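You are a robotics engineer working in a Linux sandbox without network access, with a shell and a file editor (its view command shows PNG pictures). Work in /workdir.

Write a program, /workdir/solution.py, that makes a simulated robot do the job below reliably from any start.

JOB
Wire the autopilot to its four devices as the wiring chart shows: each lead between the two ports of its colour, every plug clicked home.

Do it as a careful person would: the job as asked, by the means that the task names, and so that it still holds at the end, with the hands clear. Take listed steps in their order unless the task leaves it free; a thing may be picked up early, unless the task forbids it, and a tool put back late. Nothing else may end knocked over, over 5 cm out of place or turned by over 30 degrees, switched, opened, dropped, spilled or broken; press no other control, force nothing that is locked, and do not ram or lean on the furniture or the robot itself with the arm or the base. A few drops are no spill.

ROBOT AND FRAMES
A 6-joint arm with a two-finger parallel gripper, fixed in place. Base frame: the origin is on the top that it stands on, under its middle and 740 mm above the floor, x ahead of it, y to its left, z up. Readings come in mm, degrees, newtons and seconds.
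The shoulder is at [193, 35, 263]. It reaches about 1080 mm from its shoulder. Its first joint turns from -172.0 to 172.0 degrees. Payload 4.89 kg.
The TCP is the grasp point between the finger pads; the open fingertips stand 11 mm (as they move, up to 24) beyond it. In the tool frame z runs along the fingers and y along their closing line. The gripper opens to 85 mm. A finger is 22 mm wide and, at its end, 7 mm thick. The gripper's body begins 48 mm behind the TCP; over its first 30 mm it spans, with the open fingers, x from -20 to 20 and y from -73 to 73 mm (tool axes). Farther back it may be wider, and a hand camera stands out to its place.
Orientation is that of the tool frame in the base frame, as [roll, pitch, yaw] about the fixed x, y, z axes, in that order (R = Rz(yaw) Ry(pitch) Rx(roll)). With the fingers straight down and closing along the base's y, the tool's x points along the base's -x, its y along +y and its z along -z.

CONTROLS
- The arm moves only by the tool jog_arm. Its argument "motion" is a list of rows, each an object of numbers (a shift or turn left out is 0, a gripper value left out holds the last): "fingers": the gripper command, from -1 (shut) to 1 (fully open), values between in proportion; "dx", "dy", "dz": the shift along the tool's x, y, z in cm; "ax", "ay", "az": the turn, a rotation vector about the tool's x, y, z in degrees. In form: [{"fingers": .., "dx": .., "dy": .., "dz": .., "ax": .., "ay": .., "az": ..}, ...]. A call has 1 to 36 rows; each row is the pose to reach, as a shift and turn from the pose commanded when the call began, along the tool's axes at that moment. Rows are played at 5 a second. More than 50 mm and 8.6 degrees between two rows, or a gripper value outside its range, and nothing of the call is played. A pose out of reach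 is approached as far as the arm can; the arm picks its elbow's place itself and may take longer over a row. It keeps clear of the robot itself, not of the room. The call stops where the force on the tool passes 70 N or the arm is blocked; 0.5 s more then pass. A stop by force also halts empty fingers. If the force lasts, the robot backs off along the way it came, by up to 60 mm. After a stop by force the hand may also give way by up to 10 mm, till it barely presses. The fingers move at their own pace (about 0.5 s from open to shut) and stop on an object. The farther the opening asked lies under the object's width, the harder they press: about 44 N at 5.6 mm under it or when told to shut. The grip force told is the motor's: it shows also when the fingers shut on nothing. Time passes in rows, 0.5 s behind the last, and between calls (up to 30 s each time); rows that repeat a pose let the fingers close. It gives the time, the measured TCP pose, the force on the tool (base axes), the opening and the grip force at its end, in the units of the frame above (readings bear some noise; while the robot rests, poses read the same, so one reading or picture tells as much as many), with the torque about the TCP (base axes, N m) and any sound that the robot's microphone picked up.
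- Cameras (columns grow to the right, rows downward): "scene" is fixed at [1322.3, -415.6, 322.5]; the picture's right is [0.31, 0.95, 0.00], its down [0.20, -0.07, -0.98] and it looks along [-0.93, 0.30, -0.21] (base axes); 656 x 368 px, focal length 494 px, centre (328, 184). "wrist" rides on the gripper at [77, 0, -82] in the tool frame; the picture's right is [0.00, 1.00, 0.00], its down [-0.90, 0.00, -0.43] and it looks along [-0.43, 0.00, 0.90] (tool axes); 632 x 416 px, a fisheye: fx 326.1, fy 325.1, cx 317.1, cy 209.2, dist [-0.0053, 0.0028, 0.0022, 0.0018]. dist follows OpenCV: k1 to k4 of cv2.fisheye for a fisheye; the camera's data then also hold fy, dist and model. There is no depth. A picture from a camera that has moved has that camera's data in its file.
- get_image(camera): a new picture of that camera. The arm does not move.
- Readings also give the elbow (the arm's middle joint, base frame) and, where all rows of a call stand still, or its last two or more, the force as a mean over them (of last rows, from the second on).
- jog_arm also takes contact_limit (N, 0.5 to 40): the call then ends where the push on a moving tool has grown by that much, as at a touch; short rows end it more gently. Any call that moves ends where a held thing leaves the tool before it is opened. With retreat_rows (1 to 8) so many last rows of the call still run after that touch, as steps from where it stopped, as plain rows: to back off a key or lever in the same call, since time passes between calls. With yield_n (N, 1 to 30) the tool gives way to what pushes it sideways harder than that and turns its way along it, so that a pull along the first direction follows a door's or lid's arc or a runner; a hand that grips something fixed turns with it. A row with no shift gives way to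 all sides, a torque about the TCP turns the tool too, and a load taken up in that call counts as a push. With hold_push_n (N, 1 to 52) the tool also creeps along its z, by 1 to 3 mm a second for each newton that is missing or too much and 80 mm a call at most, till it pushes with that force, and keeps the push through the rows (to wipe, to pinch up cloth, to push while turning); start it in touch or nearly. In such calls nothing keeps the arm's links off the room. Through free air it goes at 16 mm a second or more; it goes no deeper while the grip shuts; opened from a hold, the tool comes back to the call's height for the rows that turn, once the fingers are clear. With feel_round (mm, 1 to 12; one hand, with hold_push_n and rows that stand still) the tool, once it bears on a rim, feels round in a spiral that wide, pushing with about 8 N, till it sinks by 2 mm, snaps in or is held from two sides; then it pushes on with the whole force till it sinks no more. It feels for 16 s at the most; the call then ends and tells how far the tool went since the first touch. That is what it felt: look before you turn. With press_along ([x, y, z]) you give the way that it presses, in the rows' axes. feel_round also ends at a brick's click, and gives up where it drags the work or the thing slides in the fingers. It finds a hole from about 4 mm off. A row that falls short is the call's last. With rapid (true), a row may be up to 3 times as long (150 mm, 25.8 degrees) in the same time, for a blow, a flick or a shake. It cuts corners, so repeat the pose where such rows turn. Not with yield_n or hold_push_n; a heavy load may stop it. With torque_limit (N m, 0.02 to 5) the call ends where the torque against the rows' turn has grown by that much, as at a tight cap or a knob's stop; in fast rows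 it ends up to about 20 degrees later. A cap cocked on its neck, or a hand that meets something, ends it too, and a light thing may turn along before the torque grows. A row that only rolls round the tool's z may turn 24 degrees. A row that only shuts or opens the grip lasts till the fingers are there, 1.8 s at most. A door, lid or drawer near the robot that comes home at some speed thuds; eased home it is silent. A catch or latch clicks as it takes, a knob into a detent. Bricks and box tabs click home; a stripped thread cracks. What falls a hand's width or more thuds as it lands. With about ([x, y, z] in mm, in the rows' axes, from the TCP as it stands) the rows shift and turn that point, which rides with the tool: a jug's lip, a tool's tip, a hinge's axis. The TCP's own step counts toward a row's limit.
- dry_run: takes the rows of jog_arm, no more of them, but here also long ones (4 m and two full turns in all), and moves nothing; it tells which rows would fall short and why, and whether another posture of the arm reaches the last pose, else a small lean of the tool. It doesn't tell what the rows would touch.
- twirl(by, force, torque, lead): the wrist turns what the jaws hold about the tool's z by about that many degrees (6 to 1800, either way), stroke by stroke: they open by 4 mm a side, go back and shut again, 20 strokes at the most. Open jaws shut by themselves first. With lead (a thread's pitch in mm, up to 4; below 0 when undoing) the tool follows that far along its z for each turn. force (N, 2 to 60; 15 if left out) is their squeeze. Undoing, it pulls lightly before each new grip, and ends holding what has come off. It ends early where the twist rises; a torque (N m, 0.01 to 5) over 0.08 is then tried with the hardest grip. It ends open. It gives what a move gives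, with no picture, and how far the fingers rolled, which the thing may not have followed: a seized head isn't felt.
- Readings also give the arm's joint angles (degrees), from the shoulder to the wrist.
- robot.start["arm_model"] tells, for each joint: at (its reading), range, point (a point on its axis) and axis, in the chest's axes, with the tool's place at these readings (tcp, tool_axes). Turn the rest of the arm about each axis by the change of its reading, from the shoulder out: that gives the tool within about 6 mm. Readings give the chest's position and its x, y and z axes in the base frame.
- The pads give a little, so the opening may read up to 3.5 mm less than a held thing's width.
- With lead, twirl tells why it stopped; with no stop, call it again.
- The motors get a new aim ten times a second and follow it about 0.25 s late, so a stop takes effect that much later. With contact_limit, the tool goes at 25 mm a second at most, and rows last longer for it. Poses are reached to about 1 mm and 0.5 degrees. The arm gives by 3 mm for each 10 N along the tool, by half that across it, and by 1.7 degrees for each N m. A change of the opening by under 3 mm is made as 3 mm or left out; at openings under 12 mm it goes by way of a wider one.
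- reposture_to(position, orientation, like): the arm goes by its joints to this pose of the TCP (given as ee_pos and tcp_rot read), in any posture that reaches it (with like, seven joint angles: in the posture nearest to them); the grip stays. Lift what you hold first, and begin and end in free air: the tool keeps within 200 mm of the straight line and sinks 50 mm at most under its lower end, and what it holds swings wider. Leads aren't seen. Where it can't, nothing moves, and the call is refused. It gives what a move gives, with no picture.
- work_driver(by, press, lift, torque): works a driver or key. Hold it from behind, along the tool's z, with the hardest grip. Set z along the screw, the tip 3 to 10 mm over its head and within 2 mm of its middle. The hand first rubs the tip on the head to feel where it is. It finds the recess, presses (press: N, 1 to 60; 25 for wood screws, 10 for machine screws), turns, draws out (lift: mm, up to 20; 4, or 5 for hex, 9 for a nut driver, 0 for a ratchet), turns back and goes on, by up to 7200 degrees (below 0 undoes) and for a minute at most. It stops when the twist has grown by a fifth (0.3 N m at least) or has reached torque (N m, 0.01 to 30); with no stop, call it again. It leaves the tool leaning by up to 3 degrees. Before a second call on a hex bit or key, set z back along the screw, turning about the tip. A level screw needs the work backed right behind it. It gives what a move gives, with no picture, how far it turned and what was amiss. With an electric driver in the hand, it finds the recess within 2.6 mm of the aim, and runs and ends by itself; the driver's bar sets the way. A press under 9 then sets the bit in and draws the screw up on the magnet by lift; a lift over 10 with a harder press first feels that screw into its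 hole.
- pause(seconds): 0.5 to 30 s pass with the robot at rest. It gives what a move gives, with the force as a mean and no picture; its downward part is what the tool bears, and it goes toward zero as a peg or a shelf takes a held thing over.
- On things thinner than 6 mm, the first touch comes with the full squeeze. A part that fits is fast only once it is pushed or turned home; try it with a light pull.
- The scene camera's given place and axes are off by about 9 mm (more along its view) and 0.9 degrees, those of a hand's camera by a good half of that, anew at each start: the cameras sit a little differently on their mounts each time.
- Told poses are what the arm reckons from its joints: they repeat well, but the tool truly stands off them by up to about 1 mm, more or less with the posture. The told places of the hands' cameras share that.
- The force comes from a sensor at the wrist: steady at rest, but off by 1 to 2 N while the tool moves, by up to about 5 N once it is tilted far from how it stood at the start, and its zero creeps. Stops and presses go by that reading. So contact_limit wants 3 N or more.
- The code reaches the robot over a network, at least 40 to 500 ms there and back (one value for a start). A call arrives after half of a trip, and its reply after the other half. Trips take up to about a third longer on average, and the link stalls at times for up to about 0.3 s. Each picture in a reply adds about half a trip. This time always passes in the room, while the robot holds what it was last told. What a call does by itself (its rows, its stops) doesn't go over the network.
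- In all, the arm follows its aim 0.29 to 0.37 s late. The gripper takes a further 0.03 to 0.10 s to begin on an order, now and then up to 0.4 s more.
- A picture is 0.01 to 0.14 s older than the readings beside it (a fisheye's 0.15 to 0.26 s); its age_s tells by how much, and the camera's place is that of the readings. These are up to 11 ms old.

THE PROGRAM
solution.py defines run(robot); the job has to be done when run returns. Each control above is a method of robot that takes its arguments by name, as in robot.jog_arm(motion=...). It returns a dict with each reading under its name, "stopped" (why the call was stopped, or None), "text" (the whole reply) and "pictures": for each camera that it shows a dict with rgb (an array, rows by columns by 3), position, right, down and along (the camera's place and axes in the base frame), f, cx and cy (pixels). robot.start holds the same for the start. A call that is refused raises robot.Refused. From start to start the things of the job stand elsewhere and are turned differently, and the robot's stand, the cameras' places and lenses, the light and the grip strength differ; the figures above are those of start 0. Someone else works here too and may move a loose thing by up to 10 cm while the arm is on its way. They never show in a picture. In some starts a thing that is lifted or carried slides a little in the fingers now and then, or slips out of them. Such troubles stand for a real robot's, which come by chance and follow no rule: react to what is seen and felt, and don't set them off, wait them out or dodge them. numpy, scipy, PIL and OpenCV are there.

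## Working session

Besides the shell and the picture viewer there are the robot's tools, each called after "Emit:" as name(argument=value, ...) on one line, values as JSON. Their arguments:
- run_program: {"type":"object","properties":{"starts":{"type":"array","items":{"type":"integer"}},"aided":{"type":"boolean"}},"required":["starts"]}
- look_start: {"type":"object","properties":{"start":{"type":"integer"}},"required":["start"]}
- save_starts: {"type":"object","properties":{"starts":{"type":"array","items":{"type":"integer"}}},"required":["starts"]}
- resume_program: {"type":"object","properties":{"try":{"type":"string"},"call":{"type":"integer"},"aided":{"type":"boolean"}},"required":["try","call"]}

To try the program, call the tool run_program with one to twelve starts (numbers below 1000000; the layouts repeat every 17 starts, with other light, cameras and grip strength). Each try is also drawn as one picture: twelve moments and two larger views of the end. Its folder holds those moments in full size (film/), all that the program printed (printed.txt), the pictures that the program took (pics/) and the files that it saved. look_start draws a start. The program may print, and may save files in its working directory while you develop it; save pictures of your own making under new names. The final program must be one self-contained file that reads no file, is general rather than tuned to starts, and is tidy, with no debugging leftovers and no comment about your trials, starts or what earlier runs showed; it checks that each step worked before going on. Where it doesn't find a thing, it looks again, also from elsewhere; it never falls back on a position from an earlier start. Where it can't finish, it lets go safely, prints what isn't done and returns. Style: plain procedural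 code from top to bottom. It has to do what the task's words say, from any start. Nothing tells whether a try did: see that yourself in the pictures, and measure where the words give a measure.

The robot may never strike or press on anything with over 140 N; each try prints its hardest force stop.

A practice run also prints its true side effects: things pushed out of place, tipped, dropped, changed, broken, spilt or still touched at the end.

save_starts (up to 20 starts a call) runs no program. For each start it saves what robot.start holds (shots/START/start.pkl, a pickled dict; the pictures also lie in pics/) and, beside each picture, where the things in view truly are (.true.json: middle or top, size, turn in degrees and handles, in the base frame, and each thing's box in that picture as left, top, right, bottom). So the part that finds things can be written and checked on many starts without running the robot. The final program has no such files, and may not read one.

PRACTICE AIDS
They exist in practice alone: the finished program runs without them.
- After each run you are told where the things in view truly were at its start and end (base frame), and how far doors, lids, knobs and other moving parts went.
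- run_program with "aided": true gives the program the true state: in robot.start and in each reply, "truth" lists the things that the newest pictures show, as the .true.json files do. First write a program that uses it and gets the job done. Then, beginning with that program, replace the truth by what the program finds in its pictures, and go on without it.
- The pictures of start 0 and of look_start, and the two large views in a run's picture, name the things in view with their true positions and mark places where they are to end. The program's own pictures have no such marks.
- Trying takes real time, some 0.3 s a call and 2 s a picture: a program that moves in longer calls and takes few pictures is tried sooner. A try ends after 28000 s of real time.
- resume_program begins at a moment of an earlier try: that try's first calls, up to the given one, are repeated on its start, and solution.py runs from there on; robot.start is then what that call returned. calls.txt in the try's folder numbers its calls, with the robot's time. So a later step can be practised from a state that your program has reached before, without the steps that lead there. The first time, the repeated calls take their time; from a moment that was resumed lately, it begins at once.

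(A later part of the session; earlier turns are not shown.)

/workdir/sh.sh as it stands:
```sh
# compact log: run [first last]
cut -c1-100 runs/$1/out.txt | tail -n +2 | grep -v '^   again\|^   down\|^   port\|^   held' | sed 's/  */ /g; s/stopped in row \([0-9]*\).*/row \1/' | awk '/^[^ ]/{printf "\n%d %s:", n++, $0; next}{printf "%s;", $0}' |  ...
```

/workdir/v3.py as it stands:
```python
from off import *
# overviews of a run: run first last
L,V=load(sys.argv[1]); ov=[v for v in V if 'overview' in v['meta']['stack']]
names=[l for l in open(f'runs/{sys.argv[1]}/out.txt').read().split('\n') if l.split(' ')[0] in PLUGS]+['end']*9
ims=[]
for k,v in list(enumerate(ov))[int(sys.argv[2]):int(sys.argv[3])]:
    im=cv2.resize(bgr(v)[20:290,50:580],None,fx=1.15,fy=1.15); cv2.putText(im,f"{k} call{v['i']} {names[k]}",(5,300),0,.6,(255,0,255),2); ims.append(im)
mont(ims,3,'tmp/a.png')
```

Emit:
run_program(starts=[36,38,44,47,50,34,37,39,42,43,49,35])

```text
start 36: the program ran to its end; ended at 524 s after 304 calls; force stops 0; side effects: none; picture: runs/024_start36/film.png
truly, at the start (base frame, mm): yellow lead middle [338.0, -432.0, 3.0]; yellow plug middle [382.0, -332.0, 7.0], turned -39.0 degrees; yellow plug middle [428.0, -370.0, 7.0], turned -39.0 degrees; blue lead middle [120.0, -367.0, 3.0]; blue plug middle [169.0, -271.0, 6.0], turned -43.0 degrees; blue plug middle [213.0, -312.0, 6.0], turned -43.0 degrees; green lead middle [461.0, -609.0, 4.0]; green plug middle [534.0, -515.0, 7.0], turned -49.0 degrees; green plug middle [548.0, -566.0, 7.0], turned -45.0 degrees; red lead middle [425.0, -566.0, 4.0]; red plug middle [429.0, -459.0, 7.0], turned -19.0 degrees; red plug middle [487.0, -476.0, 7.0], turned -16.0 degrees; wiring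 chart middle [529.0, -139.0, 133.0], turned -36.0 degrees
truly, at the end (base frame, mm): yellow lead middle [280.0, -304.0, 25.0]; yellow plug middle [242.0, -154.0, 40.0], turned -45.0 degrees; yellow plug middle [384.0, -295.0, 40.0], turned -45.0 degrees; blue lead middle [291.0, -347.0, 20.0]; blue plug middle [315.0, -229.0, 40.0], turned -45.0 degrees; blue plug middle [411.0, -325.0, 40.0], turned -45.0 degrees; green lead middle [400.0, -440.0, 24.0]; green plug middle [440.0, -351.0, 40.0], turned -46.0 degrees; green plug middle [536.0, -447.0, 40.0], turned -45.0 degrees; red lead middle [472.0, -519.0, 19.0]; red plug middle [467.0, -381.0, 40.0], turned -45.0 degrees; red plug middle [609.0, -523.0, 40.0], turned -45.0 degrees; wiring chart middle [529.0, -139.0, 133.0], turned -36.0 degrees
DONE 8 521.5 [0, 0, 0, 0, 0, 0, 0, 0] [2, 0, 0, 0] 1

start 38: the program ran to its end; ended at 650 s after 463 calls; force stops 0; side effects: none; picture: runs/024_start38/film.png
truly, at the start (base frame, mm): yellow lead middle [339.0, -436.0, 3.0]; yellow plug middle [370.0, -331.0, 7.0], turned -32.0 degrees; yellow plug middle [421.0, -363.0, 7.0], turned -32.0 degrees; blue lead middle [171.0, -263.0, 3.0]; blue plug middle [242.0, -182.0, 6.0], turned -57.0 degrees; blue plug middle [275.0, -232.0, 6.0], turned -57.0 degrees; green lead middle [476.0, -585.0, 4.0]; green plug middle [531.0, -489.0, 7.0], turned -47.0 degrees; green plug middle [573.0, -533.0, 7.0], turned -46.0 degrees; red lead middle [403.0, -560.0, 4.0]; red plug middle [421.0, -454.0, 7.0], turned -26.0 degrees; red plug middle [475.0, -480.0, 7.0], turned -26.0 degrees; wiring chart middle [520.0, -105.0, 133.0], turned -43.0 degrees
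truly, at the end (base frame, mm): yellow lead middle [249.0, -299.0, 23.0]; yellow plug middle [242.0, -154.0, 40.0], turned -45.0 degrees; yellow plug middle [384.0, -295.0, 40.0], turned -45.0 degrees; blue lead middle [282.0, -329.0, 22.0]; blue plug middle [315.0, -230.0, 41.0], turned -45.0 degrees; blue plug middle [411.0, -325.0, 40.0], turned -45.0 degrees; green lead middle [415.0, -471.0, 20.0]; green plug middle [441.0, -352.0, 40.0], turned -45.0 degrees; green plug middle [536.0, -447.0, 40.0], turned -45.0 degrees; red lead middle [468.0, -516.0, 19.0]; red plug middle [467.0, -381.0, 40.0], turned -45.0 degrees; red plug middle [608.0, -523.0, 40.0], turned -46.0 degrees; wiring chart middle [520.0, -105.0, 133.0], turned -43.0 degrees
DONE 8 647.4 [0, 1, 0, 0, 0, 0, 0, 0] [0, 3, 1, 0] 1

start 44: the program ran to its end; ended at 618 s after 331 calls; force stops 0; side effects: none; picture: runs/024_start44/film.png
truly, at the start (base frame, mm): yellow lead middle [358.0, -168.0, 3.0]; yellow plug middle [368.0, -59.0, 7.0], turned -21.0 degrees; yellow plug middle [424.0, -80.0, 7.0], turned -21.0 degrees; blue lead middle [282.0, -189.0, 4.0]; blue plug middle [253.0, -83.0, 6.0], turned -2.0 degrees; blue plug middle [314.0, -87.0, 6.0], turned 1.0 degrees; green lead middle [722.0, -283.0, 2.0]; green plug middle [721.0, -173.0, 7.0], turned -15.0 degrees; green plug middle [778.0, -188.0, 7.0], turned -15.0 degrees; red lead middle [552.0, -176.0, 3.0]; red plug middle [512.0, -75.0, 7.0], turned 6.0 degrees; red plug middle [571.0, -69.0, 7.0], turned 6.0 degrees; wiring chart middle [422.0, 193.0, 133.0], turned -8.0 degrees
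truly, at the end (base frame, mm): yellow lead middle [382.0, -135.0, 21.0]; yellow plug middle [280.0, -38.0, 40.0], turned 0.0 degrees; yellow plug middle [480.0, -38.0, 40.0], turned 0.0 degrees; blue lead middle [451.0, -140.0, 20.0]; blue plug middle [385.0, -40.0, 40.0], turned 0.0 degrees; blue plug middle [520.0, -39.0, 40.0], turned 0.0 degrees; green lead middle [640.0, -134.0, 25.0]; green plug middle [560.0, -37.0, 40.0], turned 0.0 degrees; green plug middle [695.0, -37.0, 40.0], turned 0.0 degrees; red lead middle [688.0, -132.0, 35.0]; red plug middle [600.0, -39.0, 40.0], turned 1.0 degrees; red plug middle [800.0, -39.0, 40.0], turned 180.0 degrees; wiring chart middle [422.0, 193.0, 133.0], turned -8.0 degrees
DONE 8 615.7 [0, 0, 0, 0, 0, 0, 0, 0] [1, 0, 0, 3] 0

start 47: the program ran to its end; ended at 513 s after 291 calls; force stops 0; side effects: none; picture: runs/024_start47/film.png
truly, at the start (base frame, mm): yellow lead middle [517.0, -225.0, 3.0]; yellow plug middle [500.0, -117.0, 7.0], turned -7.0 degrees; yellow plug middle [560.0, -125.0, 7.0], turned -7.0 degrees; blue lead middle [249.0, -249.0, 3.0]; blue plug middle [279.0, -145.0, 6.0], turned -33.0 degrees; blue plug middle [330.0, -178.0, 6.0], turned -33.0 degrees; green lead middle [737.0, -244.0, 4.0]; green plug middle [748.0, -135.0, 6.0], turned -18.0 degrees; green plug middle [803.0, -155.0, 7.0], turned -22.0 degrees; red lead middle [653.0, -227.0, 4.0]; red plug middle [632.0, -116.0, 7.0], turned -2.0 degrees; red plug middle [696.0, -130.0, 7.0], turned -9.0 degrees; wiring chart middle [490.0, 174.0, 133.0], turned 5.0 degrees
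truly, at the end (base frame, mm): yellow lead middle [411.0, -170.0, 24.0]; yellow plug middle [280.0, -88.0, 40.0], turned 0.0 degrees; yellow plug middle [480.0, -88.0, 40.0], turned 0.0 degrees; blue lead middle [451.0, -189.0, 20.0]; blue plug middle [385.0, -89.0, 40.0], turned 0.0 degrees; blue plug middle [520.0, -89.0, 40.0], turned 0.0 degrees; green lead middle [591.0, -176.0, 25.0]; green plug middle [560.0, -87.0, 40.0], turned 0.0 degrees; green plug middle [695.0, -87.0, 40.0], turned 0.0 degrees; red lead middle [700.0, -183.0, 19.0]; red plug middle [600.0, -89.0, 40.0], turned 0.0 degrees; red plug middle [800.0, -89.0, 40.0], turned 0.0 degrees; wiring chart middle [490.0, 174.0, 133.0], turned 5.0 degrees
DONE 8 511.0 [0, 0, 0, 0, 0, 0, 0, 0] [2, 0, 0, 0] 0

start 50: the program ran to its end; ended at 495 s after 293 calls; force stops 0; side effects: none; picture: runs/024_start50/film.png
truly, at the start (base frame, mm): yellow lead middle [398.0, -224.0, 3.0]; yellow plug middle [324.0, -142.0, 7.0], turned 26.0 degrees; yellow plug middle [378.0, -116.0, 7.0], turned 26.0 degrees; blue lead middle [222.0, -212.0, 3.0]; blue plug middle [168.0, -119.0, 6.0], turned 14.0 degrees; blue plug middle [226.0, -104.0, 6.0], turned 14.0 degrees; green lead middle [682.0, -212.0, 3.0]; green plug middle [700.0, -104.0, 7.0], turned -25.0 degrees; green plug middle [755.0, -129.0, 7.0], turned -25.0 degrees; red lead middle [552.0, -243.0, 3.0]; red plug middle [575.0, -137.0, 7.0], turned -28.0 degrees; red plug middle [628.0, -166.0, 7.0], turned -28.0 degrees; wiring chart middle [496.0, 164.0, 133.0], turned 5.0 degrees
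truly, at the end (base frame, mm): yellow lead middle [332.0, -185.0, 22.0]; yellow plug middle [230.0, -88.0, 40.0], turned 0.0 degrees; yellow plug middle [430.0, -88.0, 40.0], turned 0.0 degrees; blue lead middle [402.0, -190.0, 19.0]; blue plug middle [335.0, -89.0, 40.0], turned 0.0 degrees; blue plug middle [470.0, -89.0, 40.0], turned 0.0 degrees; green lead middle [578.0, -190.0, 20.0]; green plug middle [510.0, -87.0, 40.0], turned 0.0 degrees; green plug middle [645.0, -87.0, 40.0], turned 0.0 degrees; red lead middle [649.0, -185.0, 22.0]; red plug middle [550.0, -89.0, 40.0], turned 0.0 degrees; red plug middle [750.0, -89.0, 40.0], turned 0.0 degrees; wiring chart middle [496.0, 164.0, 133.0], turned 5.0 degrees
DONE 8 492.7 [0, 0, 0, 0, 0, 0, 0, 0] [1, 0, 0, 1] 0

start 34: the program ran to its end; ended at 544 s after 290 calls; force stops 0; side effects: none; picture: runs/024_start34/film.png
truly, at the start (base frame, mm): yellow lead middle [534.0, -171.0, 3.0]; yellow plug middle [495.0, -69.0, 7.0], turned 5.0 degrees; yellow plug middle [555.0, -63.0, 7.0], turned 4.0 degrees; blue lead middle [286.0, -183.0, 3.0]; blue plug middle [313.0, -79.0, 6.0], turned -31.0 degrees; blue plug middle [364.0, -109.0, 6.0], turned -31.0 degrees; green lead middle [784.0, -212.0, 3.0]; green plug middle [703.0, -137.0, 7.0], turned 31.0 degrees; green plug middle [754.0, -105.0, 7.0], turned 31.0 degrees; red lead middle [608.0, -254.0, 3.0]; red plug middle [531.0, -177.0, 7.0], turned 28.0 degrees; red plug middle [592.0, -142.0, 7.0], turned 23.0 degrees; wiring chart middle [509.0, 248.0, 133.0], turned -4.0 degrees
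truly, at the end (base frame, mm): yellow lead middle [395.0, -132.0, 24.0]; yellow plug middle [280.0, -38.0, 40.0], turned 1.0 degrees; yellow plug middle [480.0, -38.0, 40.0], turned 0.0 degrees; blue lead middle [426.0, -136.0, 21.0]; blue plug middle [385.0, -39.0, 40.0], turned 0.0 degrees; blue plug middle [520.0, -39.0, 40.0], turned 0.0 degrees; green lead middle [651.0, -137.0, 21.0]; green plug middle [560.0, -37.0, 40.0], turned 1.0 degrees; green plug middle [695.0, -37.0, 40.0], turned 0.0 degrees; red lead middle [682.0, -131.0, 25.0]; red plug middle [600.0, -39.0, 40.0], turned 0.0 degrees; red plug middle [799.0, -39.0, 40.0], turned -2.0 degrees; wiring chart middle [509.0, 248.0, 133.0], turned -4.0 degrees
DONE 8 541.5 [0, 0, 0, 0, 0, 0, 0, 0] [1, 0, 0, 1] 0

start 37: the program ran to its end; ended at 1120 s after 2814 calls; force stops 0; side effects: none; picture: runs/024_start37/film.png
truly, at the start (base frame, mm): yellow lead middle [487.0, -250.0, 3.0]; yellow plug middle [434.0, -156.0, 7.0], turned 13.0 degrees; yellow plug middle [492.0, -138.0, 7.0], turned 12.0 degrees; blue lead middle [299.0, -255.0, 3.0]; blue plug middle [271.0, -151.0, 6.0], turned -1.0 degrees; blue plug middle [331.0, -151.0, 6.0], turned -1.0 degrees; green lead middle [794.0, -242.0, 3.0]; green plug middle [755.0, -139.0, 7.0], turned 5.0 degrees; green plug middle [814.0, -133.0, 7.0], turned 5.0 degrees; red lead middle [558.0, -253.0, 5.0]; red plug middle [546.0, -149.0, 6.0], turned -10.0 degrees; red plug middle [604.0, -153.0, 7.0], turned -8.0 degrees; wiring chart middle [667.0, 202.0, 133.0], turned -6.0 degrees
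truly, at the end (base frame, mm): yellow lead middle [382.0, -135.0, 22.0]; yellow plug middle [280.0, -38.0, 40.0], turned 0.0 degrees; yellow plug middle [480.0, -37.0, 40.0], turned 0.0 degrees; blue lead middle [451.0, -140.0, 20.0]; blue plug middle [385.0, -40.0, 40.0], turned 0.0 degrees; blue plug middle [520.0, -39.0, 40.0], turned 0.0 degrees; green lead middle [629.0, -140.0, 20.0]; green plug middle [560.0, -37.0, 40.0], turned 1.0 degrees; green plug middle [695.0, -37.0, 40.0], turned 0.0 degrees; red lead middle [582.0, -119.0, 14.0]; red plug middle [600.0, -39.0, 40.0], turned 180.0 degrees; red plug middle [661.0, -167.0, 8.0], turned 46.0 degrees; wiring chart middle [667.0, 202.0, 133.0], turned -6.0 degrees
review 260 False None
review 260 False None
review 260 False None
DONE 7 1117.4 [0, 0, 0, 0, 0, 0, 0, 36] [1, 0, 1, 3] 0
Not done: the red lead is not clicked into the power.

start 39: the program ran to its end; ended at 580 s after 273 calls; force stops 0; side effects: none; picture: runs/024_start39/film.png
truly, at the start (base frame, mm): yellow lead middle [495.0, -211.0, 4.0]; yellow plug middle [431.0, -121.0, 7.0], turned 20.0 degrees; yellow plug middle [488.0, -101.0, 7.0], turned 19.0 degrees; blue lead middle [310.0, -203.0, 3.0]; blue plug middle [292.0, -97.0, 6.0], turned -7.0 degrees; blue plug middle [352.0, -103.0, 6.0], turned -7.0 degrees; green lead middle [675.0, -176.0, 3.0]; green plug middle [708.0, -71.0, 7.0], turned -34.0 degrees; green plug middle [759.0, -104.0, 7.0], turned -33.0 degrees; red lead middle [559.0, -163.0, 3.0]; red plug middle [574.0, -59.0, 7.0], turned -21.0 degrees; red plug middle [629.0, -77.0, 7.0], turned -30.0 degrees; wiring chart middle [647.0, 206.0, 133.0], turned -9.0 degrees
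truly, at the end (base frame, mm): yellow lead middle [382.0, -135.0, 22.0]; yellow plug middle [280.0, -38.0, 40.0], turned 0.0 degrees; yellow plug middle [480.0, -38.0, 40.0], turned 0.0 degrees; blue lead middle [452.0, -140.0, 20.0]; blue plug middle [385.0, -40.0, 40.0], turned 0.0 degrees; blue plug middle [520.0, -39.0, 40.0], turned 0.0 degrees; green lead middle [650.0, -137.0, 22.0]; green plug middle [560.0, -37.0, 40.0], turned 1.0 degrees; green plug middle [695.0, -37.0, 40.0], turned 0.0 degrees; red lead middle [682.0, -129.0, 23.0]; red plug middle [600.0, -39.0, 40.0], turned 0.0 degrees; red plug middle [800.0, -39.0, 40.0], turned 0.0 degrees; wiring chart middle [647.0, 206.0, 133.0], turned -9.0 degrees
DONE 8 577.4 [0, 0, 0, 0, 0, 0, 1, 0] [0, 0, 0, 0] 0

start 42: the program ran to its end; ended at 487 s after 269 calls; force stops 0; side effects: none; picture: runs/024_start42/film.png
truly, at the start (base frame, mm): yellow lead middle [490.0, -292.0, 3.0]; yellow plug middle [474.0, -183.0, 7.0], turned -8.0 degrees; yellow plug middle [534.0, -192.0, 7.0], turned -8.0 degrees; blue lead middle [339.0, -231.0, 3.0]; blue plug middle [314.0, -126.0, 6.0], turned -3.0 degrees; blue plug middle [374.0, -129.0, 6.0], turned -3.0 degrees; green lead middle [761.0, -300.0, 3.0]; green plug middle [719.0, -198.0, 7.0], turned 6.0 degrees; green plug middle [779.0, -191.0, 7.0], turned 6.0 degrees; red lead middle [573.0, -232.0, 3.0]; red plug middle [558.0, -115.0, 7.0], turned -29.0 degrees; red plug middle [610.0, -145.0, 7.0], turned -29.0 degrees
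truly, at the end (base frame, mm): yellow lead middle [393.0, -183.0, 23.0]; yellow plug middle [280.0, -88.0, 40.0], turned 0.0 degrees; yellow plug middle [480.0, -88.0, 40.0], turned 0.0 degrees; blue lead middle [426.0, -185.0, 21.0]; blue plug middle [385.0, -89.0, 40.0], turned 0.0 degrees; blue plug middle [520.0, -90.0, 40.0], turned 0.0 degrees; green lead middle [661.0, -180.0, 21.0]; green plug middle [560.0, -87.0, 40.0], turned 0.0 degrees; green plug middle [695.0, -87.0, 40.0], turned 0.0 degrees; red lead middle [708.0, -186.0, 20.0]; red plug middle [600.0, -91.0, 39.0], turned 1.0 degrees; red plug middle [800.0, -89.0, 40.0], turned -1.0 degrees; wiring chart middle [545.0, 152.0, 133.0], turned 0.0 degrees
DONE 8 484.3 [0, 0, 0, 0, 0, 0, 0, 0] [0, 0, 0, 1] 0

start 43: the program ran to its end; ended at 470 s after 268 calls; force stops 0; side effects: none; picture: runs/024_start43/film.png
truly, at the start (base frame, mm): yellow lead middle [525.0, -206.0, 5.0]; yellow plug middle [490.0, -103.0, 7.0], turned 3.0 degrees; yellow plug middle [547.0, -98.0, 9.0], turned 3.0 degrees; blue lead middle [378.0, -288.0, 2.0]; blue plug middle [293.0, -222.0, 6.0], turned 36.0 degrees; blue plug middle [341.0, -187.0, 6.0], turned 36.0 degrees; green lead middle [711.0, -268.0, 3.0]; green plug middle [740.0, -162.0, 7.0], turned -31.0 degrees; green plug middle [791.0, -193.0, 7.0], turned -31.0 degrees; red lead middle [570.0, -167.0, 3.0]; red plug middle [590.0, -62.0, 7.0], turned -27.0 degrees; red plug middle [644.0, -87.0, 7.0], turned -25.0 degrees
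truly, at the end (base frame, mm): yellow lead middle [403.0, -127.0, 25.0]; yellow plug middle [280.0, -38.0, 40.0], turned 1.0 degrees; yellow plug middle [480.0, -38.0, 40.0], turned 0.0 degrees; blue lead middle [433.0, -138.0, 21.0]; blue plug middle [385.0, -39.0, 40.0], turned 0.0 degrees; blue plug middle [520.0, -39.0, 40.0], turned 0.0 degrees; green lead middle [628.0, -140.0, 19.0]; green plug middle [560.0, -37.0, 40.0], turned 0.0 degrees; green plug middle [695.0, -37.0, 40.0], turned 0.0 degrees; red lead middle [699.0, -135.0, 24.0]; red plug middle [600.0, -39.0, 40.0], turned 0.0 degrees; red plug middle [800.0, -39.0, 40.0], turned 0.0 degrees; wiring chart middle [538.0, 202.0, 133.0], turned -18.0 degrees
DONE 8 467.9 [0, 0, 0, 0, 0, 0, 0, 0] [0, 1, 0, 0] 0

start 49: the program ran to its end; ended at 671 s after 377 calls; force stops 0; side effects: none; picture: runs/024_start49/film.png
truly, at the start (base frame, mm): yellow lead middle [507.0, -236.0, 4.0]; yellow plug middle [464.0, -129.0, 7.0], turned 11.0 degrees; yellow plug middle [537.0, -132.0, 7.0], turned 1.0 degrees; blue lead middle [269.0, -326.0, 3.0]; blue plug middle [287.0, -220.0, 6.0], turned -26.0 degrees; blue plug middle [341.0, -246.0, 6.0], turned -26.0 degrees; green lead middle [784.0, -240.0, 3.0]; green plug middle [751.0, -135.0, 7.0], turned 2.0 degrees; green plug middle [811.0, -133.0, 7.0], turned 2.0 degrees; red lead middle [596.0, -215.0, 3.0]; red plug middle [627.0, -111.0, 7.0], turned -33.0 degrees; red plug middle [677.0, -144.0, 7.0], turned -33.0 degrees
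truly, at the end (base frame, mm): yellow lead middle [394.0, -179.0, 31.0]; yellow plug middle [281.0, -88.0, 40.0], turned 3.0 degrees; yellow plug middle [480.0, -88.0, 41.0], turned 180.0 degrees; blue lead middle [440.0, -184.0, 27.0]; blue plug middle [385.0, -90.0, 40.0], turned 0.0 degrees; blue plug middle [520.0, -90.0, 40.0], turned 0.0 degrees; green lead middle [628.0, -190.0, 21.0]; green plug middle [560.0, -87.0, 40.0], turned 0.0 degrees; green plug middle [695.0, -87.0, 40.0], turned 0.0 degrees; red lead middle [699.0, -184.0, 21.0]; red plug middle [600.0, -89.0, 40.0], turned 0.0 degrees; red plug middle [800.0, -89.0, 40.0], turned 0.0 degrees; wiring chart middle [558.0, 149.0, 133.0], turned -19.0 degrees
DONE 8 668.5 [1, 0, 1, 0, 0, 0, 0, 0] [3, 0, 0, 1] 0

start 35: the program ran to its end; ended at 571 s after 309 calls; force stops 0; side effects: none; picture: runs/024_start35/film.png
truly, at the start (base frame, mm): yellow lead middle [457.0, -161.0, 3.0]; yellow plug middle [410.0, -62.0, 7.0], turned 10.0 degrees; yellow plug middle [469.0, -52.0, 7.0], turned 10.0 degrees; blue lead middle [345.0, -267.0, 3.0]; blue plug middle [295.0, -171.0, 6.0], turned 11.0 degrees; blue plug middle [354.0, -160.0, 6.0], turned 11.0 degrees; green lead middle [751.0, -233.0, 3.0]; green plug middle [716.0, -129.0, 7.0], turned 3.0 degrees; green plug middle [776.0, -126.0, 7.0], turned 3.0 degrees; red lead middle [574.0, -214.0, 3.0]; red plug middle [558.0, -107.0, 7.0], turned -8.0 degrees; red plug middle [618.0, -115.0, 7.0], turned -8.0 degrees
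truly, at the end (base frame, mm): yellow lead middle [381.0, -135.0, 23.0]; yellow plug middle [280.0, -38.0, 40.0], turned 0.0 degrees; yellow plug middle [480.0, -38.0, 40.0], turned 0.0 degrees; blue lead middle [452.0, -140.0, 19.0]; blue plug middle [385.0, -39.0, 40.0], turned 0.0 degrees; blue plug middle [520.0, -40.0, 40.0], turned 0.0 degrees; green lead middle [653.0, -134.0, 22.0]; green plug middle [560.0, -37.0, 40.0], turned 0.0 degrees; green plug middle [695.0, -37.0, 40.0], turned 0.0 degrees; red lead middle [690.0, -134.0, 19.0]; red plug middle [600.0, -39.0, 40.0], turned 1.0 degrees; red plug middle [800.0, -40.0, 39.0], turned -1.0 degrees; wiring chart middle [673.0, 154.0, 133.0], turned -3.0 degrees
DONE 8 568.6 [1, 0, 0, 0, 0, 0, 0, 0] [1, 0, 1, 0] 0
```

```bash
cd /workdir; sed -i 's/tail -n +2 | //; s/grep -v .^   again/grep -v '"'"'^   rig\\|^   again/' sh.sh; cat sh.sh | tail -1 | cut -c1-120; sh sh.sh 024_start37 0 16;  python v3.py 024_start37 0 15
```

```text
cut -c1-100 runs/$1/out.txt | grep -v '^   rig\|^   again\|^   down\|^   port\|^   held' | sed 's/  */ /g; s/stopped in 
0 yellow autopilot: seen [ -47.9 -116.4 7.4] [101.74, 1.38, 0.0] 2; width 16.0 30.2; push 20 True 0.2 [-0. -2.7 -1.2];
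1 red parked for -20: seen [ 6.6 -124.6 7.2] [85.64, 0.29, 0.0] 2; cord 133 2.7; lay [ 20. -70. 6.5] 133;
2 red autopilot: seen [ 26.1 -71.7 6.9] [81.94, 1.08, 0.0] 2; width 12.8 29.3; push 20 True -1.1 [ 2.8 0.6 -1.8];
3 blue autopilot: seen [-209. -127.1 6.7] [89.01, -0.11, 0.01] 2; width 16.0 29.8; push 20 True 0.4 [ 0.4 -1.5 -0.6];
4 green autopilot: seen [ 214.9 -117.3 7.4] [95.37, 1.34, 0.0] 2; width 13.3 29.6; push 20 True -1.4 [ 1.1 2.3 -0.3];
5 green parked for 260: seen [ 258.2 -107. 7.4] [26.41, 1.33, 0.0] 2; cord 13 13.3; lay [210. -70. 6.5] 13;
6 red power: seen [ 117.9 -167. 7.2] [-54.62, 1.07, 0.0] 2; no grip; no hold;
7 red power: seen [ 118.2 -166.9 7.9] [-54.67, 1.36, 0.0] 2; no grip; no hold;
8 red parked for 155: seen [ 118. -167. 7.3] [-54.69, 1.58, 0.0] 2; no hold;
9 red parked for 155: seen [ 118.3 -167. 7.2] [-54.64, 1.31, 0.0] 2; no hold;
10 green radio: seen [210.8 -70.7 7.2] [52.5, 1.51, 0.0] 2; width 12.8 29.7; push 20 True -4.1 [ 0.4 -1.8 -1. ];
11 yellow parked for -155: seen [-133.8 -106.4 7.2] [124.78, 1.33, 0.0] 2; cord 13 16.0; lay [-110. -85. 6.5] 13;
12 blue camera: seen [-250.1 -117.5 6.8] [163.82, 1.88, 0.01] 2; width 16.0 29.7; push 20 True 0.3 [ 0.3 -2.3 -1.7];
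13 yellow lidar: seen [-110.2 -81.2 7.4] [98.75, 1.19, 0.0] 2; width 16.0 29.7; push 20 True 0.1 [-0.5 -1.1 -1.8];
14 red power: seen [ 121. -143.6 8.2] [-42.9, 4.36, 0.0] 2; no grip; no hold;
15 red power: seen [ 120.9 -143.6 8.6] [-42.86, 4.28, 0.0] 2; no grip; no hold;
16 review 260 False None:
```

View /workdir/tmp/a.png

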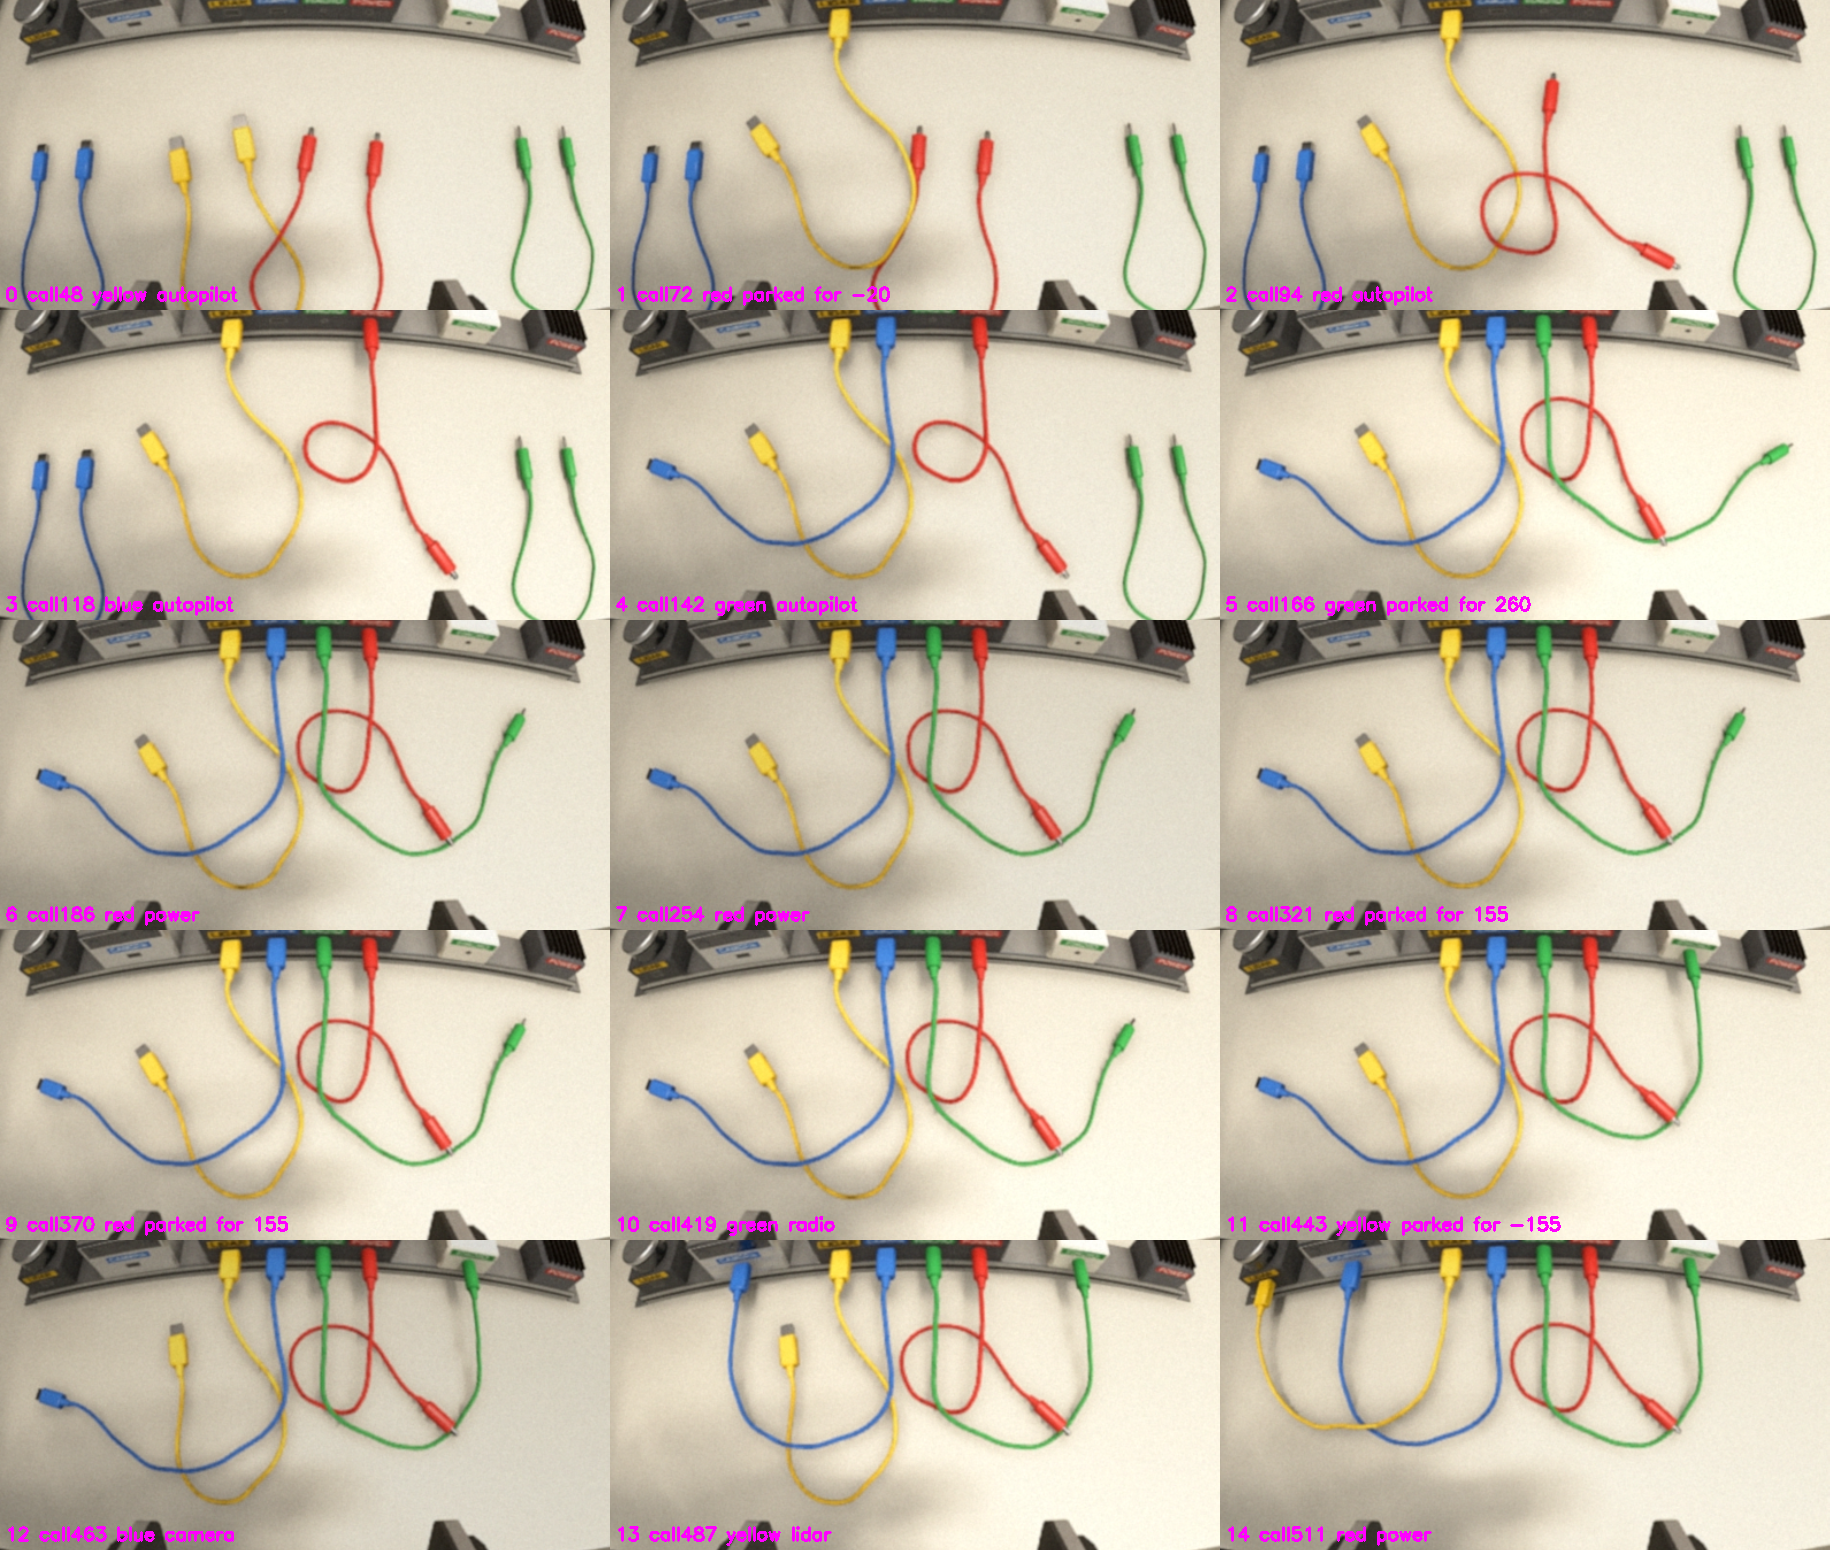

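```bash
cd /workdir; for s in 49 44 38 35 39; do echo == $s; sh sh.sh 024_start$s | grep -v "2; width [0-9. ]*; push 20 True[^;]*;$"; done; python v3.py 024_start49 0 15
```

```text
== 49
1 yellow parked for 20: seen [ -3.7 -65.4 8.1] [89.95, 1.28, 0.0] 2; cord 13 16.0; lay [-30. -70. 6.5] 13;
3 yellow parked for -20: seen [-28. -69.4 7.7] [98.82, -0.02, 0.0] 2; cord 13 16.0; lay [ -30. -190. 6.5] 13;
5 yellow parked for -155: seen [ -20.9 -174.6 7.2] [54.63, -0.56, 0.01] 2; cord 55 3.2; lay [ -60. -100. 6.5] 55;
7 red parked for 155: seen [137.7 -70. 7.3] [58.62, -1.07, 0.0] 2; cord 13 12.7; lay [110. -70. 6.5] 13;
10 yellow lidar: seen [-77.1 -79.6 7.4] [65.02, 2.16, 0.0] 2; no grip; cord 43 3.2; lay [-100. -70. 6.5] 43;
12 yellow autopilot: seen [-48.8 -61.2 9.6] [60.33, -10.99, 0.0] 2; no grip; cord 103 2.5; lay [-110. -70. 6.5] 103;
13 yellow autopilot: seen [-83.3 -67. 8.4] [61.86, 0.4, 0.0] 2; width 16.0 34.9; push 20 False 4.2 [ 0.2 -1.4 -0.4]; push 26 True 0.2 [-0.2 -1.3 -0.1];
14 DONE 8 668.5 [1, 0, 1, 0, 0, 0, 0, 0] [3, 0, 0, 1] 0:
== 44
0 red parked for -60: seen [-28.2 -51.2 7.1] [95.64, 0.63, 0.0] 2; cord 13 12.9; lay [ -10. -160. 6.5] 13;
2 red parked for -20: seen [ -17.4 -152.3 7.4] [109.38, 1.06, 0.0] 2; cord 13 12.9; lay [ -10. -190. 6.5] 13;
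4 red parked for 20: seen [ 31.8 -80.1 7. ] [105.99, 0.77, 0.0] 2; cord 13 12.9; lay [100. -70. 6.5] 13;
9 yellow parked for -155: seen [-165.6 -33.9 7.5] [105.41, 0.92, 0.0] 2; cord 13 15.8; lay [-110. -70. 6.5] 13;
12 DONE 8 615.7 [0, 0, 0, 0, 0, 0, 0, 0] [1, 0, 0, 3] 0:
== 38
1 blue parked for -260: seen [-240.1 -32.2 6. ] [77.63, 1.04, 0.0] 2; no hold;
2 blue parked for -260: seen [-240. -32.2 6.8] [77.59, 1.33, 0.0] 2; no hold;
3 blue parked for -260: seen [-240.1 -32.3 6.4] [77.62, 1.14, 0.0] 2; no hold;
4 yellow lidar: seen [-43.7 -50.1 7.7] [102.67, 0.94, 0.0] 2; flip [-102.1, 17.6, 0.0, 110.9, -59.8, -84.4, -147.6]; width 16.0 38.7; push 20 True 2.9 [-0.1 -1.3 -0.8]; flip [-102.0, -10.9, 0.0, 136.3, 116.8, 84.6, 32.5];
7 green parked for 260: seen [242.3 -49.6 7.1] [88.57, 0.93, 0.0] 2; cord 13 12.8; lay [310. -70. 6.5] 13;
10 blue camera: seen [-234.8 -25.9 4.2] [115.97, 0.9, 0.0] 1; no grip; cord 43 3.6; lay [-200. -70. 6.] 43;
12 blue camera: seen [-227.2 -21.3 4.5] [117.23, 0.22, 0.0] 1; width 16.0 38.9; push 20 False 3.0 [ 0.4 -0.8 -1.3]; push 26 True -0.0 [-0. -2. -1.9];
13 DONE 8 647.4 [0, 1, 0, 0, 0, 0, 0, 0] [0, 3, 1, 0] 1:
== 35
2 green parked for 260: seen [ 236.2 -104. 7.1] [92.79, 0.79, 0.0] 2; cord 13 12.8; lay [310. -70. 6.5] 13;
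7 yellow parked for -155: seen [-129.5 -39.7 7.2] [99.42, 0.89, 0.0] 2; cord 13 16.1; lay [-110. -70. 6.5] 13;
9 yellow lidar: seen [-121.6 -26.2 7. ] [86.0, 0.65, 0.0] 2; no grip; cord 43 5.9; lay [-110. -70. 6.5] 43;
11 DONE 8 568.6 [1, 0, 0, 0, 0, 0, 0, 0] [1, 0, 1, 0] 0:
== 39
5 green radio: seen [217.6 -82.1 8. ] [56.72, 0.46, 0.0] 2; no grip; cord 85 3.2; lay [160. -70. 6.5] 85;
9 DONE 8 577.4 [0, 0, 0, 0, 0, 0, 1, 0] [0, 0, 0, 0] 0:
```

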